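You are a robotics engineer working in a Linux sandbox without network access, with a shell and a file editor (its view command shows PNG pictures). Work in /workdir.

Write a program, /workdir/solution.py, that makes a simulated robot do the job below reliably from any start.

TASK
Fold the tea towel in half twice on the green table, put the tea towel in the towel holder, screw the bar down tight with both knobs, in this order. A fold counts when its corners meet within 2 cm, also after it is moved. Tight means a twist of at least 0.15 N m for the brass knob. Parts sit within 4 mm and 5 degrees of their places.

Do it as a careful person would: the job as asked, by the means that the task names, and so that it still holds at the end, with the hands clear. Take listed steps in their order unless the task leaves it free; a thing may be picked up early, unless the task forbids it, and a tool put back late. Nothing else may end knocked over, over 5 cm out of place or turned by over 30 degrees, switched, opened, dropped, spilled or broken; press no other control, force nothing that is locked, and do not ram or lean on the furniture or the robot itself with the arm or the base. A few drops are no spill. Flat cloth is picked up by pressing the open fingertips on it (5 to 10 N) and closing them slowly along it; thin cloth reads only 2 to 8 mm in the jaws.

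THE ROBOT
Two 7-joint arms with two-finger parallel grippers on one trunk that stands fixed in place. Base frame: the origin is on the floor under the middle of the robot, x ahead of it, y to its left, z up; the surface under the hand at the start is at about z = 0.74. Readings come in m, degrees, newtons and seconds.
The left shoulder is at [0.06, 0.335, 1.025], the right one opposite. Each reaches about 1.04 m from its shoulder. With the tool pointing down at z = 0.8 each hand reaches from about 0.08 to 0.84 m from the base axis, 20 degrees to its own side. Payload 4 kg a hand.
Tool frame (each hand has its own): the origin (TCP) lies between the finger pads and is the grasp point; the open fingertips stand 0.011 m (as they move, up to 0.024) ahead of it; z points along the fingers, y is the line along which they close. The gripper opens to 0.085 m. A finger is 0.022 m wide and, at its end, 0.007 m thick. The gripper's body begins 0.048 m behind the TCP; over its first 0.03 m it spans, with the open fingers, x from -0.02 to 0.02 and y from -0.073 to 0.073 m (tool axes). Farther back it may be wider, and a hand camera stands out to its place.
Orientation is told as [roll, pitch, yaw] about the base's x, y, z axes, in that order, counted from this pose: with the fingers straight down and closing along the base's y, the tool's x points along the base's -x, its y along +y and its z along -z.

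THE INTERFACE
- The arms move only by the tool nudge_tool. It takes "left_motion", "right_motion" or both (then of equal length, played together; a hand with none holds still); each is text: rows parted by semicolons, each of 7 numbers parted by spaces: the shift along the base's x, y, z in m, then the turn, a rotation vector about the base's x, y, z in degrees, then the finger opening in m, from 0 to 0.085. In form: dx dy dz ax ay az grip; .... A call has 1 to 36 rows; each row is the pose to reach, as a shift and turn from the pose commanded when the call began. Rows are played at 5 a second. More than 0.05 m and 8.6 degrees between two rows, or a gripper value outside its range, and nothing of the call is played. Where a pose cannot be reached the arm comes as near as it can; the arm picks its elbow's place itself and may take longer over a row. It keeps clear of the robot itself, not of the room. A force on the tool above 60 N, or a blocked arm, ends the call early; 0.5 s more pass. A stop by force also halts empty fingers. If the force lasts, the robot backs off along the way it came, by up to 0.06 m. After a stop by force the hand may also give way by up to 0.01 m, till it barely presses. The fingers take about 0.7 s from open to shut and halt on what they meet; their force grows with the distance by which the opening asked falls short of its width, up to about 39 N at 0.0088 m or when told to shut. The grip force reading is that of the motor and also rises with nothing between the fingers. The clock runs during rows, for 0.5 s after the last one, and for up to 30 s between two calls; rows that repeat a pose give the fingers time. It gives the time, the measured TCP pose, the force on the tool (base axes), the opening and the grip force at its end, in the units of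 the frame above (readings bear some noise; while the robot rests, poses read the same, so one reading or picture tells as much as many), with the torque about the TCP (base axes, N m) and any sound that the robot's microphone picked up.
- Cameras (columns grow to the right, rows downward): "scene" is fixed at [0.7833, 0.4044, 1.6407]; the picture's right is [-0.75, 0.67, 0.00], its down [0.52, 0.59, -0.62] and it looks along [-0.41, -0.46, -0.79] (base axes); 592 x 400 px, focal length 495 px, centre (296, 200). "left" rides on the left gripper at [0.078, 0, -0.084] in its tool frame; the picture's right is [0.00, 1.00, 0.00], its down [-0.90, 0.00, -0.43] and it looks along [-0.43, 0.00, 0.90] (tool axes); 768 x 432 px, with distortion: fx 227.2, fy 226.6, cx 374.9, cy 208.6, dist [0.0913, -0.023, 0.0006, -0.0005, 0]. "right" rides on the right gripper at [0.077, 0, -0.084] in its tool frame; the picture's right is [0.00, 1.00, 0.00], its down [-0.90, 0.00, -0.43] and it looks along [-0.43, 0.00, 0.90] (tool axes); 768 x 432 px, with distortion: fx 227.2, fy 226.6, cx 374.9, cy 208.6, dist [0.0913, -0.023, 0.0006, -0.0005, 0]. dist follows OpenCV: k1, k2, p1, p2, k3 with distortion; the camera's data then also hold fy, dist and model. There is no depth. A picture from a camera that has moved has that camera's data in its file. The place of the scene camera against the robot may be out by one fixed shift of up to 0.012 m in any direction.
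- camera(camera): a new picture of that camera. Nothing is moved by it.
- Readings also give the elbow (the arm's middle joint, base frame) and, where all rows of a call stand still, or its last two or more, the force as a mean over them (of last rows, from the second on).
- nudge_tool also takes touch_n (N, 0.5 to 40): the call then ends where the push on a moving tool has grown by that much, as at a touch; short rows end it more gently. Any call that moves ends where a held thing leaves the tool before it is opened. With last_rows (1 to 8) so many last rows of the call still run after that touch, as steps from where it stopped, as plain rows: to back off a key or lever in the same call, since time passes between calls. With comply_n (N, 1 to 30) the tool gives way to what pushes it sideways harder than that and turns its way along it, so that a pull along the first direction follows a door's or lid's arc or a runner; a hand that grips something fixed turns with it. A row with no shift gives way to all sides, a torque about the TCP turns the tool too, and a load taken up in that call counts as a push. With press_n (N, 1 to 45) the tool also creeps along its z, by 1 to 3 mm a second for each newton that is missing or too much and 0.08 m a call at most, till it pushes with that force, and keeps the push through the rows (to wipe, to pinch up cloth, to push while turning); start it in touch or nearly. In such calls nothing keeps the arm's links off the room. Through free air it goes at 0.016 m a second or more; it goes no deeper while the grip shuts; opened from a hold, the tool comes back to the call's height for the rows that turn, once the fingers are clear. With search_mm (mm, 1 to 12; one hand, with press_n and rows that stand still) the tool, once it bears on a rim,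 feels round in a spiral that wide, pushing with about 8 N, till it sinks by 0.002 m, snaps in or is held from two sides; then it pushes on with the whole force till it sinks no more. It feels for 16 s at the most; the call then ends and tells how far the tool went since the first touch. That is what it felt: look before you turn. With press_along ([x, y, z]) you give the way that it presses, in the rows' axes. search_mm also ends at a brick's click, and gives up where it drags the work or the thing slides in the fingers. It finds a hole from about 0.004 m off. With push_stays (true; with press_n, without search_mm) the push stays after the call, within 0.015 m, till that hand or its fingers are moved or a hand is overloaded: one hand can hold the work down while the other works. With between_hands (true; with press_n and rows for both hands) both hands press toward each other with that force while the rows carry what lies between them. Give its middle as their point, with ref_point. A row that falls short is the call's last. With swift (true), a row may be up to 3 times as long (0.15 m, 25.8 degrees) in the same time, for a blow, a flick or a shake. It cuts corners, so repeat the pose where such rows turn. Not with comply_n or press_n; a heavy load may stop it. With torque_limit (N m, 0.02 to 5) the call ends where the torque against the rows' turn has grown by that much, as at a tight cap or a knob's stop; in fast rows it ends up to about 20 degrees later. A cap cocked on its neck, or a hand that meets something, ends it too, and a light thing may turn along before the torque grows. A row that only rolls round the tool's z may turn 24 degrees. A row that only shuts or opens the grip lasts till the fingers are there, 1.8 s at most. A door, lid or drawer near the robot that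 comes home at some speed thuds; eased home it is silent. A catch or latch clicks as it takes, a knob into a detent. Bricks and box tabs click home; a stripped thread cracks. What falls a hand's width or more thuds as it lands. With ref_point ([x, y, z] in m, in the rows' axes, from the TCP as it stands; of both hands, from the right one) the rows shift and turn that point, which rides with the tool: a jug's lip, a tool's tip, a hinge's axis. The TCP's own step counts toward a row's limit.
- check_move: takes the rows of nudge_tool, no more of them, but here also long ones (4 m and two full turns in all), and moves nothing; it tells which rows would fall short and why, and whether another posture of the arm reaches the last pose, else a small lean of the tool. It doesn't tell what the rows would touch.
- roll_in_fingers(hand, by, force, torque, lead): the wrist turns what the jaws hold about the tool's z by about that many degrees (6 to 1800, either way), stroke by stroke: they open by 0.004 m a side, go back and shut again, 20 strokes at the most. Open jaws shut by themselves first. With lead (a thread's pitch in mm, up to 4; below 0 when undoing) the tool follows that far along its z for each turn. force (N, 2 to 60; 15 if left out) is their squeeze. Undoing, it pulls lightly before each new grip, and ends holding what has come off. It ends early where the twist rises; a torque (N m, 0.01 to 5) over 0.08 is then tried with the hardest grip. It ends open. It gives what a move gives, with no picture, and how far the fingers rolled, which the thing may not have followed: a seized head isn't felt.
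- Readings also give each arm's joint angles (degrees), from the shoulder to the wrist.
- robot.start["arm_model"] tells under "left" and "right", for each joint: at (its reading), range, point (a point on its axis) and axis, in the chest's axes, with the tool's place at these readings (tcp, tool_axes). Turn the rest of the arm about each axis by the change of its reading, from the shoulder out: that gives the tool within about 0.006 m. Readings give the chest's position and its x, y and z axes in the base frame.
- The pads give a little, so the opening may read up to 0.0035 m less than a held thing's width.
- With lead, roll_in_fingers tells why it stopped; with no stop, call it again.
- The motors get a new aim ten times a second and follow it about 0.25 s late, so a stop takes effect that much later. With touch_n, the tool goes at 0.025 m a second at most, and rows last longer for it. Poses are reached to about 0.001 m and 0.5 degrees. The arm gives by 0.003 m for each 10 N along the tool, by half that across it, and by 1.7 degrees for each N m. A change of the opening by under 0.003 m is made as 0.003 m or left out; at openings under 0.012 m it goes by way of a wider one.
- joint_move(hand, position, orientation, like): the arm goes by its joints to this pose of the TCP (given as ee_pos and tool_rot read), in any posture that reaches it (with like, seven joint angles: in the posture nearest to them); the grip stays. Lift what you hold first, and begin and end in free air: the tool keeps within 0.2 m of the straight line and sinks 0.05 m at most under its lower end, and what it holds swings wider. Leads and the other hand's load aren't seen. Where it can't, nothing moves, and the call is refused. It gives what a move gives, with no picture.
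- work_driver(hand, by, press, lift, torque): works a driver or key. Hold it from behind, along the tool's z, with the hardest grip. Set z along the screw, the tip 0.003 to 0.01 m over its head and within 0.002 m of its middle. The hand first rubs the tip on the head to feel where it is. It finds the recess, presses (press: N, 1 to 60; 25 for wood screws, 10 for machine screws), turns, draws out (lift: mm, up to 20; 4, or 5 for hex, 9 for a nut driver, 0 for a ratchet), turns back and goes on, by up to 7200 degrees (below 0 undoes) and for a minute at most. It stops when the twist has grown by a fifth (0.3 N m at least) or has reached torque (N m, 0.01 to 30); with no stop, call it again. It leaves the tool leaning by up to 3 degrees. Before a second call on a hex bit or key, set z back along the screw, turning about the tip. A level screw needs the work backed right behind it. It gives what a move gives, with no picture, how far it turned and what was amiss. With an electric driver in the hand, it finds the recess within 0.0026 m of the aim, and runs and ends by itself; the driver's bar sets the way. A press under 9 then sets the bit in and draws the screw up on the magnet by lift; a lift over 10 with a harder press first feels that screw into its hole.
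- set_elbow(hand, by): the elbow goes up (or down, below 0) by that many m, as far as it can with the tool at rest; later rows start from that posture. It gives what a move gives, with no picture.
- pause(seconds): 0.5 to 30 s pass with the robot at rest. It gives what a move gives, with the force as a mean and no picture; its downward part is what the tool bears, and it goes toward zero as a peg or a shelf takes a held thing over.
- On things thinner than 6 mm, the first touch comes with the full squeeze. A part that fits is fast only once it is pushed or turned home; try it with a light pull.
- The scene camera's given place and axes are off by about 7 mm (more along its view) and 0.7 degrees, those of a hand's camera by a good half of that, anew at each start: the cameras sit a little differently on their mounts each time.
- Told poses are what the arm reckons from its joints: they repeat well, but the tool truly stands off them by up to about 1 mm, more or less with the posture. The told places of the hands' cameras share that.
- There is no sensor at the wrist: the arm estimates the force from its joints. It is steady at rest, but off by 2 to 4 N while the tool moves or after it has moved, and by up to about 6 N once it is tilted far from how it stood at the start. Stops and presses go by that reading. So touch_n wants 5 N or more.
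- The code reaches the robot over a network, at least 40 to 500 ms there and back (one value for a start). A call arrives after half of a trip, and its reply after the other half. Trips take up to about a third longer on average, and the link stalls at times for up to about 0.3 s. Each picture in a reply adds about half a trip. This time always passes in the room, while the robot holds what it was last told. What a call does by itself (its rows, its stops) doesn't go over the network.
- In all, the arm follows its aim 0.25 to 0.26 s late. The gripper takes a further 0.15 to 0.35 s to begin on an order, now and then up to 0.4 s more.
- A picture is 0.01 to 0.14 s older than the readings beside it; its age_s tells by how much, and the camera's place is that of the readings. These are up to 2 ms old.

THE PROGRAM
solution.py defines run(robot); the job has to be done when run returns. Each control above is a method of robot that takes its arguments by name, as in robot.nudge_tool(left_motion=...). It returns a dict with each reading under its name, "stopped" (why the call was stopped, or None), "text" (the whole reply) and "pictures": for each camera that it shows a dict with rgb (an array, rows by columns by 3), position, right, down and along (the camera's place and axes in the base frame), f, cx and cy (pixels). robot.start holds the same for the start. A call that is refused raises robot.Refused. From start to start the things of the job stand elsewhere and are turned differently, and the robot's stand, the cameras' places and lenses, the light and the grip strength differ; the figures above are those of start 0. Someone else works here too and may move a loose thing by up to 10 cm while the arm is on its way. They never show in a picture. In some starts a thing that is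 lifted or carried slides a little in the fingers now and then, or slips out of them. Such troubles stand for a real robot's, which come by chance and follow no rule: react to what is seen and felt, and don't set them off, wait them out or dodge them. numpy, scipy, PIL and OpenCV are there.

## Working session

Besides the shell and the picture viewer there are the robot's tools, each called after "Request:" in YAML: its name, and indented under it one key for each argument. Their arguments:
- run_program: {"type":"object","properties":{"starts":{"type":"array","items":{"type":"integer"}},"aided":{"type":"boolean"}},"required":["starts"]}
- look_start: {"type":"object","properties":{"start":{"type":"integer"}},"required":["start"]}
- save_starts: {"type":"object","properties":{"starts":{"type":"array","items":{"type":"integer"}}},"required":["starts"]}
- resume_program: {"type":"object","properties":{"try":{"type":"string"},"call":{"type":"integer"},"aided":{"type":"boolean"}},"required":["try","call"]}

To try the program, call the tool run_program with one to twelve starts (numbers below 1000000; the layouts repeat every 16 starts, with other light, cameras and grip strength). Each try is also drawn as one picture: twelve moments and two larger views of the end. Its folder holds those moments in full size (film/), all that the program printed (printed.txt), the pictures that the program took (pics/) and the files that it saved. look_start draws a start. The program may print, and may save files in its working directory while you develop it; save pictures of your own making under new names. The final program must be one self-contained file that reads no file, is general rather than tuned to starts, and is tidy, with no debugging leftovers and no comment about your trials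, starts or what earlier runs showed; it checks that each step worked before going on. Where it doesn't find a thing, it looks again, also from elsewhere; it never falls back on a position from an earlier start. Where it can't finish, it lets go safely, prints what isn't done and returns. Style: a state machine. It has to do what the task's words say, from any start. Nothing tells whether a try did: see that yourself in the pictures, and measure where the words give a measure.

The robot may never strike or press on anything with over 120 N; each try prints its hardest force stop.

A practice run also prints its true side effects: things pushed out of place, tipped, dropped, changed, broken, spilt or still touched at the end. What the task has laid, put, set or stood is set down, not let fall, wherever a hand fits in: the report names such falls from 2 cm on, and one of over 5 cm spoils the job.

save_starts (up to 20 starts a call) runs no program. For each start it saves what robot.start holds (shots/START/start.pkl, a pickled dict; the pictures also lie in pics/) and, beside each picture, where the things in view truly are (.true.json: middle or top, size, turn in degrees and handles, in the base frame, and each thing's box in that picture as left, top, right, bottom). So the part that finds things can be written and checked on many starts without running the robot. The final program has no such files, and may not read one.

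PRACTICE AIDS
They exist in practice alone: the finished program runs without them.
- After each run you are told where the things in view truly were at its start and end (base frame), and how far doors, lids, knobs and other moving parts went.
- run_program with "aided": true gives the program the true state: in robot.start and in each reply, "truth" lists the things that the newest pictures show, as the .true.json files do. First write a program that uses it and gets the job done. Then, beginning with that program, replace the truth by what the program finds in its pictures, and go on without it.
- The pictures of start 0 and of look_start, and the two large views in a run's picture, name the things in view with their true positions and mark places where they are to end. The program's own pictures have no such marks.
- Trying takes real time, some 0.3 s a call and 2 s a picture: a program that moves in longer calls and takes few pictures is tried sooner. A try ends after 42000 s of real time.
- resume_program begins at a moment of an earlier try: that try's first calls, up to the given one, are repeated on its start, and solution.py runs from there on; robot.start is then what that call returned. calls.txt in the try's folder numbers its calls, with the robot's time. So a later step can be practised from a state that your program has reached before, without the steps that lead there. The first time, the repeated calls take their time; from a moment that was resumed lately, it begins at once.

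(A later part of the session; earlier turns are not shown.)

```bash
cd /workdir; cat src/f_job.py
```

```text
# ---------------------------------------------------------------- the job

ONE_LAYER = Pinch(thickness=0.002, force=8, most_lean=2.5, spare=0.008, least_gap=0.0012)
TWO_LAYERS = Pinch(thickness=0.0028, force=8, most_lean=7, spare=0.008, least_gap=0.0012)
FOUR_LAYERS = Pinch(thickness=0.005, force=10, most_lean=16, spare=0.012, least_gap=0.0012)
FIRST_DEPTH, FIRST_INSET, FIRST_SHIFT, FIRST_OVER = 0.039, 0.036, 0.002, 0.004
SECOND_DEPTH = {LEFT: 0.05, RIGHT: 0.046}
SECOND_INSET = {LEFT: 0.028, RIGHT: 0.022}
SECOND_OVER = 0.008
STOW_DEPTH, STOW_SHARE, STOW_YAW, STOW_EDGE = 0.038, 0.38, -5.0, 0.067
NEAT, FAIR, MEETING = 0.012, 0.016, 0.02        # between corners
GRASP_HEIGHT = 0.027        # of the TCP over what a bar or knob stands on
BAR_TOP = TABLE + END_WALL + BAR_HEIGHT
TIGHT = 0.25                # N m
WORK_CENTRE, WORK_HALF = np.array([0.6, -0.08, TABLE + 0.001]), (0.32, 0.48)
STEPS = ('fold the towel once', 'fold the towel twice', 'put the towel in the holder', 'lay the bar on',
         'tighten the first knob', 'tighten the second knob')


class Job:
    """The state machine. Each state looks, acts, checks, and returns the state that comes next."""
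    MOST_STATES, MOST_TROUBLES = 80, 20

    def __init__(self, robot):
        self.arms = Arms(robot)
        self.first_views = {hand: [self.arms.view(hand, robot.start['pictures'][hand])] for hand in HANDS}
        self.steps_done, self.flaws = 0, []
        self.flat = None            # the towel as it lay at first
        self.patches = {}           # the pattern at its corners
        self.towel = None           # the towel as last seen
        self.holder = None
        self.knobs_on = []          # the ends of the holder that bear a knob
        self.park = None            # how to put away what the right hand carries

    def run(self):
        after_trouble = {self.clear_way: self.check_towel, self.fold_once: self.check_towel,
                         self.fold_twice: self.check_towel, self.stow: self.check_towel,
                         self.tighten_knob: self.take_knob_off}
        state, troubles = self.survey, 0
        for _ in range(self.MOST_STATES):
            try:
                state = state()
            except (Trouble, self.arms.robot.Refused) as trouble:
                print(f'{state.__name__}: {trouble}')
                self.let_go()
                state, troubles = after_trouble.get(state, state), troubles + 1
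            if not state or troubles == self.MOST_TROUBLES:
                break
        self.let_go()
        self.withdraw()
        undone = [*STEPS[self.steps_done:], *self.flaws]
        print('Not done: ' + '; '.join(undone) if undone else 'The job is done.')

    # ------------------------------------------------------------ states with the towel

    def survey(self):
        """Find the flat towel, calibrate the cameras on its checks and learn the pattern at its corners."""
        arms, views, self.first_views = self.arms, self.first_views, {hand: [] for hand in HANDS}

        def keep(new_views):
            for hand, view in zip(HANDS, new_views):
                views[hand].append(view)
            return Towel(Outline(new_views, WORK_CENTRE, WORK_HALF))

        arms.travel({hand: eye_pose(np.array([0.63, 0.04 + 0.13 * SIDE[hand], 0]), 0.19) for hand in HANDS})
        for hand in HANDS:
            views[hand] += arms.look(hand)
        towel = arms.seek('the towel', keep, self.overview())
        arms.travel({hand: eye_pose(towel.near[hand] + 0.03 * towel.forward + 0.03 * SIDE[hand] * towel.left, 0.11,
                                    SIDE[hand] * towel.left) for hand in HANDS})
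        for hand in HANDS:
            views[hand] += arms.look(hand)
            if not calibrate(views[hand]) and not calibrate(views[hand][1:]):
                raise Trouble(f'the views of the {hand} camera do not agree')
        views = views[LEFT][-3:] + views[RIGHT][-3:]
        self.flat = self.towel = towel = Towel(Outline(views, WORK_CENTRE, WORK_HALF))
        self.patches = {(end, hand): stripes(views, corners[hand], sign * towel.forward, -SIDE[hand] * towel.left,
                                             0.002, 0.002 + PATCH)
                        for end, corners, sign in (('near', towel.near, 1), ('far', towel.far, -1)) for hand in HANDS}
        return self.clear_way

    def check_towel(self):
        """See by its size how often the towel is folded, and whether its corners meet."""
        sizes = np.array([(1, 1), (0.5, 1), (0.5, 0.5)]) * (self.flat.length, self.flat.width)

        def find(views):
            towel = Towel(Outline(views, WORK_CENTRE, WORK_HALF))
            misfits = np.abs(sizes - (towel.length, towel.width)).max(axis=1)
            if misfits.min() > 0.05:
                raise Trouble('the towel lies in disorder')
            return towel, misfits.argmin()

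        self.towel, self.steps_done = self.arms.seek('the towel', find, self.overview())
        if self.steps_done == 1:
            for side in HANDS:
                self.neaten(side, self.patches['near', side], FAIR)
        if self.steps_done == 2:
            self.neaten(LEFT, self.patches['far', RIGHT], FAIR)
        return self.clear_way

    def clear_way(self):
        """Park a bar or a knob that lies on the towel or where the fingers and the cloth have to go."""
        towel, folds = self.towel, self.steps_done
        holder = self.find_holder() if folds == 2 else None

        def in_the_way(point):
            return towel.clearance(point) < (0.002, 0.025, 0.028)[folds] + KNOB_WIDTH / 2

        def in_the_lane(point):
            along, left = holder.local(point)
            return abs(along) < HOLDER_LENGTH / 2 and 0 < left < holder.local(towel.centre)[1]

        knobs = find_knobs(towel.outline.views, WORK_CENTRE, WORK_HALF, holder=holder)
        for knob in knobs:
            if in_the_way(knob) or (holder and in_the_lane(knob)):
                self.find_holder()
                self.take_knob(knob, [other for other in knobs if other is not knob])
                self.park()
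                return self.check_towel
        plan = towel.outline.plan
        if any(in_the_way(point) for point in plan.place(np.argwhere(plan.foreign() & (plan.blue > -0.3))[::9])):
            ends, holes_up = self.find_bar()
            if (any(map(in_the_way, np.linspace(*ends, 30)))
                    and self.find_holder().local(ends.mean(axis=0))[1] > HOLDER_WIDTH / 2 + 0.05):
                self.take_bar(ends, holes_up)
                self.park()
                return self.check_towel
        return (self.fold_once, self.fold_twice, self.stow)[folds]

    def fold_once(self):
        """Carry the near edge onto the far one."""
        arms, towel, depth = self.arms, self.towel, FIRST_DEPTH
        forward = towel.forward
        outward = {hand: SIDE[hand] * towel.left for hand in HANDS}
        rots = {hand: facing(outward[hand]) for hand in HANDS}
        arms.travel({hand: tip_pose(level(towel.near[hand] + 0.015 * forward - FIRST_INSET * outward[hand], TABLE + 0.05),
                                    rots[hand], gap=depth + ONE_LAYER.spare) for hand in HANDS})
        edges = {}
        for hand in HANDS:
            outline = Outline(arms.look(hand), level(towel.near[hand], TABLE + 0.001), (0.12, 0.12))
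            corner = outline.corner(-forward, outward[hand])
            if distance(corner, towel.near[hand]) > 0.012:
                raise Trouble('the towel has moved')
            edges[hand] = corner - FIRST_INSET * outward[hand]
        ONE_LAYER.take(arms, edges, dict.fromkeys(HANDS, depth), forward, rots)

        # The lift draws the towel toward the robot and away from the loose parts.
        height = towel.length / 2 - depth + 0.02
        rise = [-0.063 * t * t * forward + 0.03 * min(1, 1.5 * t) * towel.left + height * t * UP for t in shares(12)]
        rises = {hand: [level(arms.tip(hand), TABLE) + shift for shift in rise] for hand in HANDS}
        below = self.lift_edge(rises, forward, outward, rots, towel.length / 2)
        ends = {hand: level(below[hand] - (depth - FIRST_OVER) * forward - FIRST_INSET * outward[hand]
                            + FIRST_SHIFT * towel.left, TABLE + 0.008) for hand in HANDS}
        arms.play({hand: lay_path(arms.tip(hand), ends[hand], forward, rots[hand], 17, 16) for hand in HANDS})
        arms.play({hand: slip_off_path(arms.tip(hand), forward, rots[hand], 17, 0.024, 0.04, 0.004) for hand in HANDS})
        return self.check_towel

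    def fold_twice(self):
        """Carry the right edge onto the left one; the left hand takes its far end."""
        arms, towel = self.arms, self.towel
        toward = towel.left
        outward = {LEFT: towel.forward, RIGHT: -towel.forward}
        rots = dict.fromkeys(HANDS, facing(towel.forward))
        corners = {LEFT: towel.far[RIGHT], RIGHT: towel.near[RIGHT]}
        hover = {hand: tip_pose(level(corners[hand] - SECOND_INSET[hand] * outward[hand] - 0.04 * towel.forward
                                      + 0.015 * toward, TABLE + 0.06), rots[hand], gap=WIDE) for hand in HANDS}
        arms.travel({LEFT: shifted(hover[LEFT], 0.2 * toward + 0.04 * UP), RIGHT: hover[RIGHT]})
        arms.move(hover)
        edges = {}
        for hand in HANDS:
            outline = Outline(arms.look(hand), level(corners[hand], TABLE + 0.002), (0.12, 0.12))
            corner = outline.corner(outward[hand], -toward)
            if distance(corner, corners[hand]) > 0.015:
                raise Trouble('the towel has moved')
            edges[hand] = outline.edge(corner - SECOND_INSET[hand] * outward[hand], -toward)[0]
        TWO_LAYERS.take(arms, edges, SECOND_DEPTH, toward, rots)

        pins = {hand: arms.tip(hand) for hand in HANDS}
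        rises = {hand: [level(pins[hand], TABLE) - 0.045 * t * toward
                        + (towel.width / 2 - SECOND_DEPTH[hand] + 0.012) * t * UP for t in shares(9)] for hand in HANDS}
        arms.play({hand: [tip_pose(tip, rots[hand]) for tip in rises[hand][:3]] for hand in HANDS})
        if self.left_behind(LEFT, toward) > 0.018:
            lay_back(arms, pins, toward, rots)
            raise Trouble('the lower layer did not come along')
        below = self.lift_edge({hand: rises[hand][3:] for hand in HANDS}, toward, outward, rots, towel.width / 2)
        ends = {hand: level(below[hand] - (SECOND_DEPTH[hand] - SECOND_OVER) * toward
                            - SECOND_INSET[hand] * outward[hand], TABLE + 0.011) for hand in HANDS}
        # The hands keep their distance, so that the edge is neither stretched nor slack.
        span = (arms.tip(LEFT) - arms.tip(RIGHT)) @ towel.forward
        ends[RIGHT] += ((ends[LEFT] - ends[RIGHT]) @ towel.forward - span) * towel.forward
        arms.play({hand: lay_path(arms.tip(hand), ends[hand], toward, rots[hand], 22, 12) for hand in HANDS})
        arms.play({hand: lift_off_path(arms.tip(hand), toward, rots[hand], 22) for hand in HANDS})
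        return self.check_towel

    def stow(self):
        """Take the folded towel at its crease and draw it over the holder's side wall into the tray."""
        arms, towel, holder = self.arms, self.towel, self.holder
        crease = towel.near[RIGHT] + STOW_SHARE * (towel.far[RIGHT] - towel.near[RIGHT])
        in_tray = holder.local(crease)[1] < TRAY_WIDTH / 2
        base, rot = TABLE + TRAY_FLOOR * in_tray, facing(towel.forward)
        arms.travel({LEFT: eye_pose(level(crease) + 0.02 * AHEAD + 0.24 * LEFTWARD, 0.24),
                     RIGHT: tip_pose(level(crease - 0.04 * towel.forward, base + 0.065), rot, gap=WIDE)})
        outline = Outline(arms.look(RIGHT), level(crease, base + 0.003), (0.12, 0.12), in_tray)
        edge = outline.edge(crease, -towel.left, -0.025, 0.025)[0]
        if distance(edge, crease) > 0.02:
            raise Trouble('the towel has moved')
        FOUR_LAYERS.take(arms, {RIGHT: edge}, {RIGHT: STOW_DEPTH}, towel.left, {RIGHT: rot}, base)

        start = arms.tip(RIGHT)
        along = holder.local(start)[0] - holder.local(towel.centre)[0]
        left, yaw = holder.local(start)[1] - 0.05 * (not in_tray), STOW_YAW

        def carry(left, height, tilt):
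            forward = turn(UP, yaw) @ holder.forward
            return tip_pose(holder.at(along, left, TABLE + height), facing(forward), -left_of(forward), tilt)

        def trailing_edge(height):
            """Where the edge that trails behind the fingers lies on the holder's axes, and how far askew."""
            def find(views):
                outline = Outline(views, level(expected, TABLE + height), (0.2, 0.12))
                forward = outline.forward()
                return Part(*[outline.corner(end * forward, left_of(forward)) for end in (-1, 1)])

            expected = holder.at(0, holder.local(arms.tip(RIGHT))[1] + towel.width - STOW_DEPTH)
            found = arms.seek('the edge of the towel', find,
                              {LEFT: eye_pose(expected + 0.05 * AHEAD + 0.07 * LEFTWARD, 0.24)})
            return holder.local(found.centre), heading(found.forward) - heading(holder.forward)

        lifted = holder.at(along, left, start[2] + 0.055)
        arms.follow({RIGHT: [tip_pose(start + (lifted - start) * t, rot, -towel.left, 16 + 14 * t) for t in shares(8)]})
        arms.move({RIGHT: carry(min(left, TRAY_WIDTH / 2), 0.06, 30)}, step=0.015)
        middle, askew = trailing_edge(0.012)
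        yaw = np.clip(yaw - askew, -22, 10)
        along += np.clip(-middle[0] - 0.002 * askew, -0.02, 0.02)
        now = holder.local(arms.tip(RIGHT))[1]
        farthest = STOW_DEPTH - TRAY_WIDTH / 2 - 0.01
        left = min(now, max(farthest + 0.02, now + STOW_EDGE + 0.005 - middle[1]) + 0.03)
        arms.move({RIGHT: carry(max(left, min(0.035, now)), 0.055, 30)}, step=0.012)
        arms.move({RIGHT: carry(left, 0.035, 25)}, step=0.01)
        middle, askew = trailing_edge(0.018)
        yaw = np.clip(yaw - askew, -22, 10)
        left += min(0, STOW_EDGE - middle[1] - 0.001 * max(0, askew))
        arms.play({RIGHT: [carry(max(farthest, left), 0.026, 25)]}, step=0.008)
        forward = turn(UP, yaw) @ holder.forward
        arms.play({RIGHT: slip_off_path(arms.tip(RIGHT), -left_of(forward), facing(forward), 25, 0.02, 0.006, 0.008)})
        return self.check_stowed

    def check_stowed(self):
        """See that the towel lies inside the holder's walls, and stroke back what the move has shifted."""
        arms, holder = self.arms, self.find_holder()

        def find(views):
            return Towel(Outline(views, holder.at(z=TABLE + TRAY_FLOOR + 0.002), (0.22, 0.24), in_tray=True))

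        self.towel = arms.seek('the towel', find, {RIGHT: eye_pose(holder.at(0.07), 0.19, holder.forward)})
        if max(holder.outside(corner, TRAY_LENGTH, TRAY_WIDTH) for corner in self.towel.corners) > 0.01:
            return self.stow
        self.steps_done = 3
        if self.neaten(LEFT, self.patches['far', RIGHT], NEAT) > MEETING:
< truncated lines 262-445 >
            return None if spots is None else [eye + ray * ((middle - eye) @ left_of(forward)) / (ray @ left_of(forward))
                                               for ray in spots - bias - eye]

        near, far = arms.seek('the holes of the bar', find, {LEFT: self.watch_pose(middle)})
        slide, drop = ((near + far) / 2 - middle) @ forward, middle[2] - (near[2] + far[2]) / 2
        rise = np.degrees(np.arcsin((far[2] - near[2]) / np.linalg.norm(far - near)))
        return {'slide': slide * (abs(slide) > 0.0012), 'drop': drop * (abs(drop) > 0.003), 'rise': rise * (abs(rise) > 0.8)}

    @staticmethod
    def watch_pose(middle):
        """From here the left camera sees both ends of a bar whose middle the right hand is over."""
        return middle + 0.18 * LEFTWARD + 0.11 * UP, lean(facing(-LEFTWARD), LEFTWARD, 30), WIDE

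    def find_loose_knobs(self):
        """Of the knobs that are not on a stud, the one nearest to the place for tipping, and any other."""
        def find(views):
            eye = views[0].place
            fitted = [self.holder.at(end * STUD_SPAN / 2, 0, BAR_TOP + KNOB_HEIGHT / 2) for end in self.knobs_on]
            fitted = [eye + (knob - eye) * (eye[2] - TABLE - KNOB_HEIGHT / 2) / (eye[2] - knob[2]) for knob in fitted]
            knobs = [knob for knob in find_knobs(views[:1], WORK_CENTRE, WORK_HALF, holder=self.holder)
                     if all(distance(knob, other) > 0.015 for other in fitted)]
            knobs.sort(key=lambda knob: distance(knob, self.tipping_place()))
            return (knobs[0], knobs[1:]) if knobs else None

        self.make_room()
        # The later places look down the outside of each wall, which may hide a knob that has rolled there.
        for ahead, left in (0.18, -0.01), (0.08, 0.15), (-0.12, 0.14), (0.0, -0.14):
            with suppress(Trouble):
                return self.arms.seek('a knob', find, {RIGHT: eye_pose(self.holder.at(ahead, left), 0.22, -LEFTWARD)})
        raise Trouble('no loose knob can be found')

    # ------------------------------------------------------------ steps with the towel

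    def lift_edge(self, rises, toward, outward, rots, span):
        """Lift a pinched edge and bring it over the table again; returns the corners that it is to meet."""
        arms = self.arms
        try:
            arms.follow({hand: [tip_pose(tip, rots[hand]) for tip in rise + [rise[-1] + 0.07 * t * toward for t in shares(4)]]
                         for hand, rise in rises.items()})
            if not all(arms.holds(hand) for hand in HANDS):
                raise Trouble('the cloth slipped from the fingers')
            return {hand: Outline(arms.look(hand), level(arms.tip(hand) + 0.85 * span * toward + 0.02 * outward[hand],
                                                         TABLE + 0.001), (0.14, 0.14)).corner(toward, outward[hand])
                    for hand in HANDS}
        except Trouble:
            arms.play({hand: [tip_pose(level(arms.tip(hand), TABLE + 0.006) - 0.9 * (arms.tip(hand)[2] - TABLE) * toward,
                                       rots[hand])] for hand in HANDS}, step=0.02)
            raise

    def left_behind(self, hand, toward):
        """How far the cloth reaches out on the table from the fingertips that have lifted its edge."""
        tip = self.arms.tip(hand)
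        points = Outline(self.arms.look(hand), level(tip, TABLE + 0.001), (0.14, 0.14)).points - tip
        return -np.sort(points[points @ self.towel.forward > -0.01] @ toward)[10]

    def neaten(self, side, patch, limit):
        """Stroke the top layer until its far corner on one side lies on the outer one; returns how far off it is."""
        arms, towel = self.arms, self.towel
        forward, outward, corner = towel.forward, SIDE[side] * towel.left, towel.far[side]
        in_tray, rot = self.steps_done > 2, facing(forward)
        hand = LEFT if corner[1] > 0.1 else RIGHT
        if hand == RIGHT:
            self.make_room()

        def measure(views):
            outer = Outline(views, corner - 0.04 * (forward + outward) + 0.002 * UP, (0.13, 0.13), in_tray).corner(forward, outward)
            return outer, top_corner(views, patch, outer + 0.003 * UP, -forward, -outward)

        for strokes_left in (3, 2, 1, 0):
            outer, top = arms.seek('the corners', measure, {hand: eye_pose(corner - 0.012 * (forward + outward), 0.12, forward)})
            apart = distance(top, outer)
            if apart < limit or not strokes_left:
                break
            start = level(top - 0.035 * forward - 0.03 * outward, corner[2] + 0.004)
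            stroke = level(outer - top) * min(0.04, apart - 0.004) / apart
            arms.travel({hand: tip_pose(start + 0.03 * UP, rot)})
            arms.move({hand: tip_pose(start, rot)}, step=0.012)
            arms.press([hand], 3, rows=5)
            pose = arms.pose(hand)
            arms.play({hand: [shifted(pose, stroke * t) for t in shares(8)]
                       + [shifted(pose, stroke + z * UP) for z in (0.005, 0.015, 0.035)]})
        print(f'After step {self.steps_done} the {side} corners are {1000 * apart:.0f} mm apart.')
        return apart

    # ------------------------------------------------------------ steps with the bar and the knobs

    def grasp(self, pose, park):
        """Go down around a thing, shut on it and lift it."""
        arms = self.arms
        if arms.lower({RIGHT: pose}) and arms.pos(RIGHT)[2] > pose[0][2] + 0.004:
            raise Trouble('the fingers met something on the way down')
        arms.jaws(RIGHT, 0.03, 0.021, 0.014, 0, 0)
        if not BAR_HEIGHT - 0.004 < arms.gap(RIGHT) < KNOB_WIDTH + 0.004:
            arms.jaws(RIGHT, *[pose[2]] * 3)
            raise Trouble('the fingers did not close on the part')
        self.park = park
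        arms.rise([RIGHT])

    def check_grip(self):
        if not self.arms.holds(RIGHT):
            raise Trouble('the part slipped from the fingers')

    def release(self):
        self.park = None
        self.arms.jaws(RIGHT, 0.034, 0.036, 0.036)
        self.arms.rise([RIGHT], TABLE + 0.115)

    def set_down(self, point, rot):
        arms = self.arms
        arms.rise([RIGHT])
        arms.travel({RIGHT: (level(point, TABLE + GRASP_HEIGHT + 0.025), rot, 0.0)})
        arms.lower({RIGHT: (level(point, TABLE + GRASP_HEIGHT - 0.004), rot, 0.0)})
        self.release()

    def take_bar(self, ends, holes_up):
        """Take the bar at its middle; returns how differently the left camera places it."""
        arms, bar, again = self.arms, Part(*ends), ends
        rot = lean(facing(bar.forward), bar.forward, np.degrees(np.arcsin((ends[0, 2] - ends[1, 2]) / STUD_SPAN)))
        aside = np.clip(0.022 - self.room_beside(ends), 0, 0.004) * bar.left
        pose = bar.centre + aside - (GRASP_HEIGHT - BAR_HEIGHT + 0.003 * (not holes_up)) * rot[:, 2], rot, 0.036
        arms.travel({RIGHT: shifted(pose, 0.03 * UP)})
        if holes_up:
            arms.travel({LEFT: self.watch_pose(bar.centre)})
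            again = holes_near(arms.look(LEFT)[0], ends)
            if again is None or max(map(distance, again, ends)) > 0.008:
                raise Trouble('the bar has moved')
        self.grasp(pose, self.park_bar)
        return again.mean(axis=0) - bar.centre

    def park_bar(self):
        self.make_room()
        self.set_down(self.holder.at(0, HOLDER_WIDTH / 2 + 0.04), facing(self.holder.forward))

    def draw_out(self, ends):
        """Draw the bar away from the holder's wall with the fingertips on its top."""
        arms, bar = self.arms, Part(*ends)
        self.feel_top(bar.centre, facing(bar.forward), 0.02)
        arms.press([RIGHT], 6, rows=5)
        arms.play({RIGHT: [shifted(arms.pose(RIGHT), 0.025 * self.holder.left)]}, step=0.004)
        arms.rise([RIGHT])

    def lay_bar_flat(self):
        """Put the held bar on the free table; if it is on its side, tip it past its edge so that it lies down."""
        arms, left = self.arms, self.holder.left
        spot, rot = self.holder.at(0.03, HOLDER_WIDTH / 2 + 0.11), facing(self.holder.forward)
        self.make_room()
        if arms.gap(RIGHT) > BAR_WIDTH - 0.003:
            return self.set_down(spot, rot)
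        arms.travel({RIGHT: tip_pose(spot + 0.04 * UP, rot)})
        arms.move({RIGHT: tip_pose(spot + 0.03 * UP, rot, -left, 48)})
        arms.lower({RIGHT: tip_pose(spot + 0.004 * UP, rot, -left, 48)}, force=5)
        self.park = None
        pose = arms.pose(RIGHT)
        upper = pose[1][:, 1] * np.sign(pose[1][2, 1])
        opened = shifted(pose, 0.014 * upper + 0.002 * UP, 0.044)
        arms.play({RIGHT: [shifted(pose, 0.007 * upper + 0.001 * UP, 0.03), opened, opened, opened]})
        arms.move({RIGHT: shifted(opened, -0.045 * left)})
        arms.move({RIGHT: tip_pose(spot - 0.045 * left + 0.09 * UP, rot, gap=0.044)})

    def take_knob(self, knob, others):
        """Take a knob across its width, with its top toward the camera if it lies; returns its tilt."""
        arms, holder = self.arms, self.holder
        base = TABLE + (TRAY_FLOOR + 0.006) * (holder.outside(knob, TRAY_LENGTH, TRAY_WIDTH) < 0)

        def find(views):
            found = find_knobs(views[:1], knob, (0.13, 0.13), base, holder)
            return min(found, key=lambda other: distance(other, knob), default=None)

        def room(direction, off_centre=0.0):
            """How free the two fingers are, with a liking for a centred grip and the plain way round."""
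            def fingers(out):
                return [knob + side * out * left_of(direction) + (along + off_centre) * direction
                        for side in (-1, 1) for along in (-0.01, 0.01)]

            gaps = [distance(finger, other) - KNOB_WIDTH / 2 for finger in fingers(0.025) for other in others]
            gaps += [abs(holder.local(finger)[1]) - BAR_WIDTH / 2 - 0.007
                     for finger in fingers(0.023) + fingers(0.036) if base > TABLE]
            gaps += [abs(holder.outside(finger, STUD_SPAN)) - 0.007 for finger in fingers(0.023) + fingers(0.036)]
            return min(*gaps, 0.0 if off_centre else 0.016) - 0.00002 * abs(heading(direction))

        knob = arms.seek('the knob', find, {RIGHT: eye_pose(knob, 0.115)})
        arms.travel({RIGHT: drawn_in(RIGHT, eye_pose(knob, 0.1))})
        tilt, toward = knob_lie(arms.look(RIGHT)[0], knob, holder)
        bearing = heading(knob - SHOULDER[RIGHT])
        direction = turn(UP, bearing + np.clip(wrapped(heading(toward) - bearing), -160, 160)) @ AHEAD
        off_centre, cramped = 0.0, tilt % 180 and room(direction) < 0
        if tilt % 180 == 0 or cramped:
            grips = [(turn(UP, angle) @ AHEAD, off) for angle in range(-90, 76, 15) for off in (0.0, -0.005, 0.005)]
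            direction, off_centre = max(grips, key=lambda grip: room(*grip))
        pose = level(knob + off_centre * direction, base + GRASP_HEIGHT), facing(direction), 0.04
        slant, back = lean_needed(RIGHT, pose), overreach(RIGHT, pose)[1]
        if slant > 1.3:
            pose = pose[0], lean(facing(-back), back, slant + 4), 0.04
        arms.travel({RIGHT: shifted(pose, 0.024 * UP)})
        again = find(arms.look(RIGHT))
        if again is None or distance(again, knob) > 0.005:
            raise Trouble('the knob has moved')
        self.grasp(pose, lambda: self.park_knob(pose[1]))
        if slant > 1.3 or off_centre or cramped:
            raise Trouble('the knob could not be taken squarely where it was')
        return tilt

    def tipping_place(self):
        return self.holder.at(0.12, HOLDER_WIDTH / 2 + 0.08)

    def tip_knob_over(self):
        """Let the held knob down on the free table with its far side turned up, so that it settles a quarter turn on."""
        arms, spot, rot = self.arms, self.tipping_place(), facing(AHEAD)
        arms.travel({RIGHT: tip_pose(spot + 0.04 * UP, rot)})
        arms.move({RIGHT: tip_pose(spot + 0.03 * UP, rot, -AHEAD, 66)})
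        arms.lower({RIGHT: tip_pose(spot + 0.006 * UP, rot, -AHEAD, 66)}, force=6)
        self.park = None
        arms.jaws(RIGHT, 0.03, 0.04, 0.04, 0.04)
        arms.move({RIGHT: tip_pose(spot + 0.05 * UP, rot, -AHEAD, 66, 0.04)}, step=0.02)
        arms.move({RIGHT: tip_pose(spot + 0.09 * UP, rot, gap=0.04)})

    def park_knob(self, rot):
        """Put the knob on a free place beyond the holder's far end, with the hand turned as it took it."""
        arms = self.arms
        places = [self.holder.at(HOLDER_LENGTH / 2 + 0.06, left) for left in (0.0, 0.07, -0.06)]
        self.make_room()
        arms.travel({RIGHT: drawn_in(RIGHT, eye_pose(places[2], 0.16, -LEFTWARD))})
        taken = find_knobs(arms.look(RIGHT), places[0], (0.1, 0.15), holder=self.holder)
        self.set_down(max(places, key=lambda place: min([distance(place, knob) for knob in taken] + [0.06])), rot)

    def hold_down(self, end):
        """Press on an end wall of the holder with the left hand, and keep pressing."""
        arms = self.arms
        spot = self.holder.at(end * STUD_SPAN / 2, HOLDER_WIDTH / 2 - 0.025, TABLE + END_WALL)
        upright = tip_pose(spot, facing(self.holder.forward))
        pose = tip_pose(spot, upright[1], overreach(LEFT, upright)[1], max(20, lean_needed(LEFT, upright) + 6))
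        arms.travel({LEFT: shifted(pose, 0.015 * UP)})
        if not arms.lower({LEFT: shifted(pose, -0.004 * UP)}, force=6):
            raise Trouble('the left hand missed the holder')
        arms.press([LEFT], 12, press_along=[0, 0, -1], push_stays=True)

    def feel_top(self, point, rot, above):
        """The height at which the shut fingers, coming down from this far above a point, touch something."""
        arms = self.arms
        arms.rise([RIGHT])
        arms.jaws(RIGHT, 0, 0, 0)
        arms.travel({RIGHT: tip_pose(point + above * UP, rot)})
        arms.lower({RIGHT: tip_pose(point - 0.005 * UP, rot)}, force=6)
        return arms.tip(RIGHT)[2]

    # ------------------------------------------------------------ ending

    def let_go(self):
        """Set down whatever the hands hold, open them and lift them clear."""
        arms = self.arms
        arms.rest()
        for hand in HANDS:
            try:
                if hand == RIGHT and self.park and arms.holds(hand):
                    self.park()
                if arms.holds(hand):
                    arms.lower({hand: shifted(arms.pose(hand), UP * (TABLE + 0.004 - arms.tip(hand)[2]))})
                    arms.jaws(hand, *[arms.gap(hand) + 0.014] * 4)
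                arms.rise([hand], TABLE + 0.12)
            except (Trouble, arms.robot.Refused) as trouble:
                print(f'letting go: {trouble}')
        self.park = None

    def withdraw(self):
        try:
            self.arms.travel({LEFT: self.aside(), RIGHT: eye_pose(np.array([0.56, -0.24, 0]), 0.22)})
        except (Trouble, self.arms.robot.Refused) as trouble:
            print(f'withdrawing: {trouble}')


def run(robot):
    Job(robot).run()
```

```bash
cd /workdir; sed -n 258,448p src/f_job.py
```

```text
        if max(holder.outside(corner, TRAY_LENGTH, TRAY_WIDTH) for corner in self.towel.corners) > 0.01:
            return self.stow
        self.steps_done = 3
        if self.neaten(LEFT, self.patches['far', RIGHT], NEAT) > MEETING:
            self.flaws.append('keep the corners of the towel together')
        return self.lay_bar

    # ------------------------------------------------------------ states with the bar and the knobs

    def lay_bar(self):
        """Put the bar over both studs."""
        arms = self.arms
        holder = self.find_holder()
        ends, holes_up = self.find_bar()
        if self.room_beside(ends) < 0.017:
            self.draw_out(ends)
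            return self.lay_bar
        bias = self.take_bar(ends, holes_up)
        if not holes_up or arms.gap(RIGHT) < BAR_WIDTH - 0.003:
            self.lay_bar_flat()
            return self.lay_bar
        top, seat = TABLE + STUD_TOP + GRASP_HEIGHT, TABLE + END_WALL + GRASP_HEIGHT
        arms.travel({RIGHT: (holder.at(z=top + 0.018), facing(holder.forward), 0.0)})
        held = self.bar_in_hand(bias)
        # The hand goes where the bar, as it sits in the fingers, is level over the studs.
        rot = turn(holder.left, held['rise']) @ facing(holder.forward)
        top, seat = top + max(0, held['drop']), seat + max(0, held['drop'])
        arms.move({RIGHT: (holder.at(-held['slide'], 0, top + 0.006), rot, 0.0)})
        arms.lower({RIGHT: (level(arms.pos(RIGHT), seat - 0.008), rot, 0.0)})
        for _ in range(2):
            if arms.pos(RIGHT)[2] > seat + 0.004:
                arms.press([RIGHT], 8, search_mm=5)
                arms.lower({RIGHT: (level(arms.pos(RIGHT), seat - 0.008), arms.rot(RIGHT), 0.0)}, force=10)
        if not arms.holds(RIGHT) or arms.pos(RIGHT)[2] > seat + 0.008:
            raise Trouble('the bar did not go over the studs')
        self.release()
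        if self.feel_top(holder.at(z=BAR_TOP), facing(holder.forward), 0.02) > BAR_TOP + 0.003:
            raise Trouble('the bar does not lie on the holder')
        self.steps_done = 4
        return self.set_knob

    def set_knob(self):
        """Set a knob on the next free stud."""
        arms, end = self.arms, 1 if self.knobs_on else -1
        if not self.bar_is_on(self.find_holder()) and not self.knobs_on:
            self.steps_done = 3
            return self.lay_bar
        if self.take_knob(*self.find_loose_knobs()):
            self.tip_knob_over()
            return self.set_knob
        arms.travel({RIGHT: eye_pose(self.holder.at(end * STUD_SPAN / 2), 0.115, -LEFTWARD)})
        self.check_grip()
        self.hold_down(-end)
        stud = self.find_end(end, self.holder)
        top = TABLE + STUD_TOP + GRASP_HEIGHT
        above = level(stud, top + 0.006), facing(-LEFTWARD), 0.0
        arms.follow({RIGHT: [shifted(above, 0.012 * UP), above, above]}, step=0.03)
        self.check_grip()
        arms.lower({RIGHT: shifted(above, -0.02 * UP)}, force=5)
        if arms.pos(RIGHT)[2] > top - 0.003:
            arms.press([RIGHT], 8, search_mm=6)
        self.check_grip()
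        if distance(arms.pos(RIGHT), stud) > 0.007 or not 0.002 < top - arms.pos(RIGHT)[2] < 0.011:
            raise Trouble('the knob did not go onto the stud')
        self.park = None
        self.knobs_on.append(end)
        return self.tighten_knob

    def tighten_knob(self):
        """Screw the held knob down while the left hand keeps the holder from turning."""
        arms = self.arms
        for _ in range(4):
            told = arms.screw(RIGHT, 1, force=15, torque=TIGHT)
            tight = 'twist at the wrist rose' in told
            if tight or 'nothing' in told:
                break
        seated = level(arms.pos(RIGHT), BAR_TOP + KNOB_HEIGHT)
        self.release()
        if not tight or self.feel_top(seated, arms.rot(RIGHT), 0.015) > seated[2] + 0.003:
            raise Trouble('the knob is not down tight')
        self.steps_done = 4 + len(self.knobs_on)
        return self.set_knob if len(self.knobs_on) < 2 else None

    def take_knob_off(self):
        """Undo the knob that did not go down tight, so that it can be set anew."""
        arms, end, rot = self.arms, self.knobs_on[-1], facing(AHEAD)
        seated = self.holder.at(end * STUD_SPAN / 2, 0, BAR_TOP + KNOB_HEIGHT)
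        self.make_room()
        top = self.feel_top(seated, rot, 0.03)
        if top < seated[2] - 0.003:
            self.knobs_on.pop()
            return self.set_knob
        pose = level(seated, top - KNOB_HEIGHT + GRASP_HEIGHT), rot, 0.04
        arms.move({RIGHT: shifted(pose, 0.03 * UP)})
        self.hold_down(-end)
        arms.lower({RIGHT: pose})
        for _ in range(3):
            arms.screw(RIGHT, -1, force=30)
            if arms.gap(RIGHT) < KNOB_WIDTH + 0.002:
                break
        else:
            raise Trouble('the knob does not come off')
        self.knobs_on.pop()
        arms.jaws(RIGHT, 0, 0)
        self.park = lambda: self.park_knob(rot)
        arms.rise(HANDS)
        self.park()
        return self.set_knob

    # ------------------------------------------------------------ looking

    @staticmethod
    def overview():
        """Poses from which the two cameras together see the whole work area."""
        return {LEFT: eye_pose(np.array([0.58, 0.26, 0]), 0.21, LEFTWARD),
                RIGHT: eye_pose(np.array([0.58, -0.14, 0]), 0.21, -LEFTWARD)}

    @staticmethod
    def aside():
        """Where the left hand waits while the right one works."""
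        return eye_pose(np.array([0.56, 0.24, 0]), 0.2)

    def make_room(self):
        if self.arms.pos(LEFT)[1] < 0.2:
            self.arms.travel({LEFT: self.aside()})

    def find_holder(self):
        self.make_room()
        rough = self.arms.seek('the holder', lambda views: find_holder(views, WORK_CENTRE, WORK_HALF),
                               {RIGHT: eye_pose(np.array([0.53, -0.32, 0]), 0.22, -LEFTWARD)})
        holder = Part(*[self.find_end(end, rough) for end in (-1, 1)])
        if abs(holder.span - STUD_SPAN) > 0.005:
            raise Trouble('the studs do not show where they should')
        self.holder = holder
        return holder

    def find_end(self, end, holder):
        """The stud at one end of the holder, or the knob on it, seen from straight above."""
        def find(views):
            if end in self.knobs_on:
                return next(iter(find_knobs(views[:1], near, (0.045, 0.045), BAR_TOP)), None)
            return find_stud(views[0], near, BAR_TOP if self.steps_done > 3 else TABLE + END_WALL)

        near = holder.at(end * STUD_SPAN / 2)
        for _ in range(3):
            near = self.arms.seek('a stud', find, {RIGHT: eye_pose(near, 0.115, -LEFTWARD)})
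            if distance(near, self.arms.pos(RIGHT) - 0.078 * LEFTWARD) < 0.009:
                break
        return near

    def find_bar(self):
        """The two holes in the top of the bar; if none show there, the like places on its top, and False."""
        def by_shape(views):
            return find_bar_by_shape(views[:1], WORK_CENTRE, WORK_HALF)

        arms, pose = self.arms, eye_pose(np.array([0.57, -0.22, 0]), 0.19, -LEFTWARD)
        self.make_room()
        try:
            ends = np.array(arms.seek('the bar', lambda views: find_bar(views, WORK_CENTRE, WORK_HALF), {RIGHT: pose}))
        except Trouble:
            rough = arms.seek('the bar', by_shape, {RIGHT: pose})
            bar = arms.seek('the bar', by_shape, {RIGHT: eye_pose(rough.centre, 0.2, -LEFTWARD)})
            top = self.feel_top(bar.at(z=TABLE + BAR_HEIGHT), facing(bar.forward), 0.06)
            return np.array([bar.at(end * STUD_SPAN / 2, 0, top) for end in (-1, 1)]), False
        if ends[:, 2].max() < TABLE + BAR_HEIGHT + 0.007:
            ends[:, 2] = TABLE + BAR_HEIGHT
        return ends, True

    def room_beside(self, ends):
        """The room for a finger between the bar and the holder's left wall."""
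        left = self.holder.local(ends.mean(axis=0))[1] - HOLDER_WIDTH / 2
        return left - BAR_WIDTH / 2 if left > 0 and ends[:, 2].mean() < TABLE + 0.03 else np.inf

    def bar_is_on(self, holder):
        """Whether the bar lies along the line from stud to stud."""
        def find(views):
            plan = Map(views, holder.at(z=BAR_TOP), (STUD_SPAN / 2 - 0.03, 0.006), holder.forward)
            return plan.whites().mean() < 0.03 and (plan.red > 0.2).mean() > 0.8 if plan.seen.mean() > 0.9 else None

        return self.arms.seek('the bar', find, {RIGHT: eye_pose(holder.centre, 0.17, -LEFTWARD)})

    def bar_in_hand(self, bias):
        """How far the held bar has slid along itself, sunk, and risen at its far end."""
        arms = self.arms
        forward, middle = arms.rot(RIGHT)[:, 0], arms.pos(RIGHT) - (GRASP_HEIGHT - BAR_HEIGHT) * UP

        def find(views):
            eye, spots = views[0].place, holes_near(views[0], middle + np.outer((-0.5, 0.5), STUD_SPAN * forward))
            return None if spots is None else [eye + ray * ((middle - eye) @ left_of(forward)) / (ray @ left_of(forward))
                                               for ray in spots - bias - eye]
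```

```bash
cd /workdir; cat src/a_head.py src/d_arms.py src/e_cloth.py
```

```text
"""Fold the tea towel twice, put it in the holder and screw the bar down with both knobs."""
from contextlib import suppress
from itertools import combinations

import cv2
import numpy as np
from scipy import ndimage
from scipy.optimize import least_squares
from scipy.spatial import cKDTree
from scipy.spatial.transform import Rotation
from scipy.stats import theilslopes

LEFT, RIGHT = 'left', 'right'
HANDS = (LEFT, RIGHT)
SIDE = {LEFT: 1, RIGHT: -1}
AHEAD, LEFTWARD, UP = np.eye(3)
TOOL_DOWN = np.diag([-1.0, 1.0, -1.0])
WIDE = 0.085                # full opening of the jaws
TIP = 0.024                 # the shut fingertips stand this far ahead of the TCP
SHOULDER = {hand: np.array([0.06, 0.335 * SIDE[hand], 1.025]) for hand in HANDS}
ARM, HAND = 0.725, 0.31     # from the shoulder to the wrist short of full stretch, and from there to the TCP
TABLE = 0.74

# The make of the parts, in m; heights count from the table.
HOLDER_LENGTH, HOLDER_WIDTH = 0.298, 0.218
TRAY_LENGTH, TRAY_WIDTH = 0.270, 0.206
TRAY_FLOOR, END_WALL, STUD_TOP = 0.008, 0.038, 0.065
STUD_SPAN = 0.284
BAR_LENGTH, BAR_WIDTH, BAR_HEIGHT = 0.306, 0.022, 0.016
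KNOB_WIDTH, KNOB_HEIGHT = 0.024, 0.018
KNOB_RIMS = (0.0088, 0.0), (0.0118, 0.005), (0.0118, 0.0165), (0.0103, 0.018)     # radius and height
KNOB_TILTS = 0, 60, 90      # it stands, leans on its neck or lies on its side
THREAD_LEAD_MM = 1.0


class Trouble(Exception):
    """A step did not go as meant; the job looks again and goes on from what it sees."""


# ---------------------------------------------------------------- geometry

def unit(vector):
    return np.asarray(vector, float) / np.linalg.norm(vector)


def level(point, z=0.0):
    """The point with its height replaced."""
    return np.array([point[0], point[1], z], float)


def distance(a, b):
    """Distance seen from above."""
    return float(np.hypot(a[0] - b[0], a[1] - b[1]))


def left_of(direction):
    return np.cross(UP, direction)


def heading(direction):
    return float(np.degrees(np.arctan2(direction[1], direction[0])))


def wrapped(degrees):
    return (degrees + 180) % 360 - 180


def turn(axis, degrees):
    return Rotation.from_rotvec(unit(axis) * degrees, degrees=True).as_matrix()


def facing(direction):
    """Fingers down, closing across this direction, with the camera on that side."""
    return turn(UP, 180 + heading(direction)) @ TOOL_DOWN


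def lean(rot, toward, degrees):
    """The orientation with the wrist leaning toward a level direction."""
    return turn(left_of(toward), degrees) @ rot


def reach(gap):
    """How far the fingertips stand ahead of the TCP at this opening."""
    return 0.0571 * np.sqrt(1 - ((gap / 2 - 0.0049) / 0.0571) ** 2) - 0.0329


def shares(count):
    """Equal steps from just after 0 up to 1."""
    return np.arange(1, count + 1) / count


def disc(radius):
    size = 2 * int(round(radius)) + 1
    return cv2.getStructuringElement(cv2.MORPH_ELLIPSE, (size, size))


def morph(mask, operation, radius):
    return cv2.morphologyEx(mask.astype(np.uint8), operation, disc(radius)) > 0


# ---------------------------------------------------------------- the arms
# A pose is (place of the TCP, orientation, opening); a path is a list of poses.

def tip_pose(tip, rot, toward=AHEAD, tilt=0.0, gap=0.0):
    """The pose that has the shut fingertips at a point and the wrist leaning one way."""
    rot = lean(rot, toward, tilt)
    return tip - TIP * rot[:, 2], rot, gap


def eye_pose(point, height, direction=AHEAD):
    """The pose that has the camera straight over a point and the TCP at a height over the table."""
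    return level(point - 0.078 * direction, TABLE + height), facing(direction), WIDE


def shifted(pose, shift, gap=None):
    return pose[0] + shift, pose[1], pose[2] if gap is None else gap


def overreach(hand, pose):
    """How far the wrist would be beyond its easy reach, and the level direction back to the shoulder."""
    arm = pose[0] - HAND * pose[1][:, 2] - SHOULDER[hand]
    return max(0.0, np.hypot(*arm[:2]) - np.sqrt(ARM ** 2 - arm[2] ** 2)), -unit(level(arm))


def drawn_in(hand, pose):
    """The pose, shifted toward the shoulder until it is in easy reach."""
    beyond, back = overreach(hand, pose)
    return shifted(pose, beyond * back)


def lean_needed(hand, pose):
    """The lean toward the shoulder, in degrees, that brings the pose into easy reach."""
    return float(np.degrees(np.arcsin(min(0.6, overreach(hand, pose)[0] / HAND))))


def turn_between(first, second):
    return Rotation.from_matrix(second @ first.T).as_rotvec(degrees=True)


class Arms:
    """Moves the hands and takes pictures with them."""
    CLEAR_HEIGHT = TABLE + 0.11

    def __init__(self, robot):
        self.robot, self.state = robot, robot.start
        self.asked = {hand: min(WIDE, self.gap(hand)) for hand in HANDS}
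        self.lenses = {hand: Lens() for hand in HANDS}

    def pos(self, hand):
        return np.array(self.state[hand + '_ee_pos'], float)

    def rot(self, hand):
        return Rotation.from_euler('xyz', self.state[hand + '_tool_rot'], degrees=True).as_matrix() @ TOOL_DOWN

    def gap(self, hand):
        return float(self.state[hand + '_finger_gap'])

    def tip(self, hand):
        return self.pos(hand) + TIP * self.rot(hand)[:, 2]

    def pose(self, hand):
        return self.pos(hand), self.rot(hand), self.asked[hand]

    def holds(self, hand):
        return self.asked[hand] == 0 and self.gap(hand) > 0.0012

    def play(self, paths, step=0.045, angle=8.0, **options):
        """Play paths together, in rows no longer than the step and angle; returns why they were stopped, if so."""
        rows = {hand: [self.pose(hand)] for hand in paths}
        for index in range(max(map(len, paths.values()))):
            legs = {hand: (rows[hand][-1], path[min(index, len(path) - 1)]) for hand, path in paths.items()}
            count = max(max(np.linalg.norm(b[0] - a[0]) / step, np.linalg.norm(turn_between(a[1], b[1])) / angle, 1)
                        for a, b in legs.values())
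            for hand, (a, b) in legs.items():
                rows[hand] += [(a[0] + t * (b[0] - a[0]),
                                Rotation.from_rotvec(t * turn_between(a[1], b[1]), degrees=True).as_matrix() @ a[1],
                                a[2] + t * (b[2] - a[2])) for t in shares(int(np.ceil(count)))]
        for first in range(1, max(map(len, rows.values())), 36):
            motions = {hand + '_motion': self.as_text(hand, rows[hand][first:first + 36]) for hand in paths}
            self.state = self.robot.nudge_tool(**motions, **options)
            self.asked.update({hand: rows[hand][first:first + 36][-1][2] for hand in paths})
            if self.state['stopped']:
                return self.state['stopped']
        return None

    def as_text(self, hand, rows):
        pos, rot = self.pos(hand), self.rot(hand)
        return '; '.join(' '.join(f'{value:.5f}' for value in (*(p - pos), *turn_between(rot, r), np.clip(g, 0, WIDE)))
                         for p, r, g in rows)

    def follow(self, paths, **options):
        """Play paths that must reach their ends."""
        stopped = self.play(paths, **options)
        if stopped:
            raise Trouble(stopped)
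        for hand, path in paths.items():
            if np.linalg.norm(self.pos(hand) - path[-1][0]) > 0.012:
                raise Trouble(f'the {hand} hand fell short of its aim')

    def move(self, poses, **options):
        self.follow({hand: [pose] for hand, pose in poses.items()}, **options)

    def rise(self, hands, height=CLEAR_HEIGHT):
        """Lift these hands straight up; one that was pressing gets only part of the way at first."""
        for go in (self.play, self.follow):
            low = {hand: [drawn_in(hand, shifted(self.pose(hand), UP * (height - self.pos(hand)[2])))]
                   for hand in hands if self.pos(hand)[2] < height - 0.006}
            stopped = low and go(low, step=0.03)
            if stopped:
                raise Trouble(stopped)

    def roll(self, hand, direction):
        """Roll a hand about its fingers to face a direction, by way of the joints so that the elbow stays up."""
        pos, now = self.pos(hand), self.rot(hand)
        by = wrapped(heading(direction) - heading(now[:, 0]))
        if abs(by) > 30:
            bearing = heading(pos - SHOULDER[hand])
            posture = [-SIDE[hand] * bearing, 35, 0, 80, 0, 65, -SIDE[hand] * wrapped(heading(direction) - bearing)]
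            angles = Rotation.from_matrix(turn(now[:, 2], -by) @ now @ TOOL_DOWN).as_euler('xyz', degrees=True)
            self.state = self.robot.joint_move(hand=hand, position=pos.tolist(), orientation=angles.tolist(), like=posture)

    def travel(self, poses):
        """Go to these poses over the top of everything on the table; a hand that holds a thing keeps it."""
        self.rise([hand for hand, pose in poses.items() if distance(self.pos(hand), pose[0]) > 0.04])
        sideways = self.pos(LEFT)[1] - self.pos(RIGHT)[1]
        if len(poses) == 2 and distance(self.pos(LEFT), self.pos(RIGHT)) < 0.22 and sideways < 0.18:
            self.move({hand: shifted(self.pose(hand), SIDE[hand] * (0.2 - sideways) / 2 * LEFTWARD) for hand in HANDS})
        paths = {}
        for hand, pose in poses.items():
            self.roll(hand, pose[1][:, 0])
            pose = shifted(pose, 0, 0.0) if self.holds(hand) else pose
            above = min(self.CLEAR_HEIGHT, self.pos(hand)[2]) - pose[0][2]
            paths[hand] = [drawn_in(hand, shifted(pose, UP * above)), pose] if above > 0.005 else [pose]
        self.follow(paths)

    def lower(self, poses, force=7):
        """Go gently to these poses; returns whether a hand met something on the way."""
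        stopped = self.play({hand: [pose] for hand, pose in poses.items()}, step=0.005, touch_n=force)
        if stopped and 'left the tool' in stopped:
            raise Trouble(stopped)
        return bool(stopped)

    def press(self, hands, force, rows=7, **options):
        return self.play({hand: [self.pose(hand)] * rows for hand in hands}, press_n=force, **options)

    def jaws(self, hand, *gaps):
        return self.play({hand: [shifted(self.pose(hand), 0, gap) for gap in gaps]})

    def screw(self, hand, way, **options):
        """Turn what is between the jaws on (way 1) or off (-1) by up to five turns; returns what is told."""
        self.state = self.robot.roll_in_fingers(hand=hand, by=1800 * way, lead=THREAD_LEAD_MM * way, **options)
        self.asked[hand] = self.gap(hand)
        return self.state['text']

    def view(self, hand, picture):
        hulls = [hull for h in HANDS for hull in hand_hulls(self.pos(h), self.rot(h), self.gap(h))]
        return View(picture, self.lenses[hand], hulls)

    def rest(self):
        self.state = self.robot.pause(seconds=0.5)

    def look(self, *hands):
        """Pictures from these hands, once the arms have come to rest."""
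        self.rest()
        return [self.view(hand, self.robot.camera(camera=hand)['pictures'][hand]) for hand in hands]

    def seek(self, what, find, poses):
        """Look from these poses, then from around them, until `find` makes something of the views."""
        views, why = [], f'{what} cannot be found'
        for shift in (0, 0, 0), (-0.08, 0, 0.02), (0, 0.06, 0.04), (0.05, -0.05, 0.03), (0, 0, 0.07):
            try:
                self.travel({hand: drawn_in(hand, shifted(pose, np.array(shift))) for hand, pose in poses.items()})
                views = self.look(*poses) + views
                found = find(views)
                if found is not None:
                    return found
            except Trouble as trouble:
                why = str(trouble)
        raise Trouble(why)


# ---------------------------------------------------------------- handling cloth

class Pinch:
    """A way to take cloth at an edge: the inner fingertip pins it, the outer one sweeps the edge up against it."""

    def __init__(self, thickness, force, most_lean, spare, least_gap):
        self.thickness, self.force, self.most_lean = thickness, force, most_lean
        self.spare, self.least_gap = spare, least_gap

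    def pose(self, pin, inward, rot, gap):
        """The pose with the inner fingertip at the pin and the outer one beside the cloth, lower by its thickness."""
        tilt = min(self.most_lean, np.degrees(np.arcsin(min(1, self.thickness / (gap + 0.007)))))
        rot = lean(rot, -inward, tilt)
        outward = -rot[:, 1] * np.sign(rot[:, 1] @ inward)
        return pin + outward * gap / 2 - rot[:, 2] * reach(gap), rot, gap

    def sweep(self, arms, hand, inward, rot, gaps):
        """Poses for these openings that keep the inner fingertip where it is."""
        pos, now = arms.pos(hand), arms.rot(hand)
        start = self.pose(0, inward, rot, gaps[0])
        poses = [self.pose(0, inward, rot, max(gap, 0.006)) for gap in gaps[1:]]
        return [(pos + p - start[0], r @ start[1].T @ now, g) for p, r, g in poses]

    def take(self, arms, edges, depths, inward, rots, base=TABLE):
        """Pinch the cloth, each hand at a depth inside its point of the edge."""
        starts = {hand: self.pose(level(edge + depths[hand] * inward, base + self.thickness), inward, rots[hand],
                                  depths[hand] + self.spare) for hand, edge in edges.items()}
        arms.move({hand: shifted(pose, 0.025 * UP) for hand, pose in starts.items()}, step=0.03)
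        if arms.lower({hand: shifted(pose, 0.003 * UP) for hand, pose in starts.items()}, force=9):
            if any(arms.pos(hand)[2] > pose[0][2] + 0.009 for hand, pose in starts.items()):
                raise Trouble('something lies under the fingers')
        arms.press(edges, self.force)
        gaps = {hand: pose[2] for hand, pose in starts.items()}
        for _ in range(3):
            count = max(2, round(max(gaps.values()) / 0.004))
            paths = {}
            for hand, gap in gaps.items():
                # The jaws answer later than the arm, so their orders run ahead of it.
                steps = np.arange(2 * count + 4)
                sweep = self.sweep(arms, hand, inward, rots[hand], gap * np.maximum(1 - steps / 2 / count, 0))
                orders = gap * np.maximum(1 - (steps[1:] // 2 + 1) / count, 0)
                paths[hand] = [shifted(pose, 0, order) for pose, order in zip(sweep, orders)]
            stopped = arms.play(paths)
            gaps = {hand: arms.gap(hand) for hand in edges}
            if not stopped:
                break
        if not all(self.least_gap < gap < 0.018 for gap in gaps.values()):
            lay_back(arms, {hand: arms.tip(hand) for hand in edges}, inward, rots)
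            raise Trouble('the fingers did not get the cloth')


def lay_back(arms, pins, inward, rots):
    """Let a pinched edge go a little above its place, with the fingers pointing outward so that it springs flat."""
    def poses(gap, back=0.0):
        return {hand: [tip_pose(pin + (0.02 + back) * UP + (back - 0.006) * inward, rots[hand], inward, 25, gap)]
                for hand, pin in pins.items()}

    arms.play(poses(0.0), step=0.012)
    for gap, back in (0.05, 0.0), (0.05, 0.0), (0.05, 0.05):
        arms.play(poses(gap, back), step=0.02)


def lay_path(start, end, toward, rot, tilt, count):
    """Bring a held edge forward and down, the wrist leaning ahead more and more."""
    forward = (end - start) @ toward * toward
    return [tip_pose(start + (end - start - forward) * t + forward * (1 - (1 - t) ** 1.25), rot, toward, tilt * t)
            for t in shares(count)]


def slip_off_path(tip, toward, rot, tilt, gap, sweep, rise):
    """Open a little, slide the lower finger out from under the edge and come upright."""
    def height(opening, angle):
        return UP * opening / 2 * np.sin(np.radians(angle))

    path = [tip_pose(tip + height(g, tilt), rot, toward, tilt, g) for g in (0.012, 0.018, gap, gap)]
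    path += [tip_pose(tip + toward * sweep * t + UP * rise * t + height(gap, tilt * (1 - t)),
                      rot, toward, tilt * (1 - t), gap) for t in shares(6)]
    return path + [tip_pose(tip + toward * sweep + UP * z, rot, gap=gap) for z in (0.015, 0.04, 0.07, 0.1)]


def lift_off_path(tip, toward, rot, tilt, gap=0.034):
    """Open with the lower finger at rest, and lift straight up."""
    back = UP * np.sin(np.radians(tilt)) - toward * np.cos(np.radians(tilt))
    path = [tip_pose(tip + back * (g - 0.006) / 2, rot, toward, tilt, g) for g in (0.014, 0.022, gap, gap, gap)]
    opened = tip + back * (gap - 0.006) / 2
    path += [tip_pose(opened + UP * z, rot, toward, tilt, gap) for z in (0.006, 0.012, 0.02, 0.03, 0.045, 0.06)]
    return path + [tip_pose(tip + UP * 0.11, rot, gap=gap)]
```

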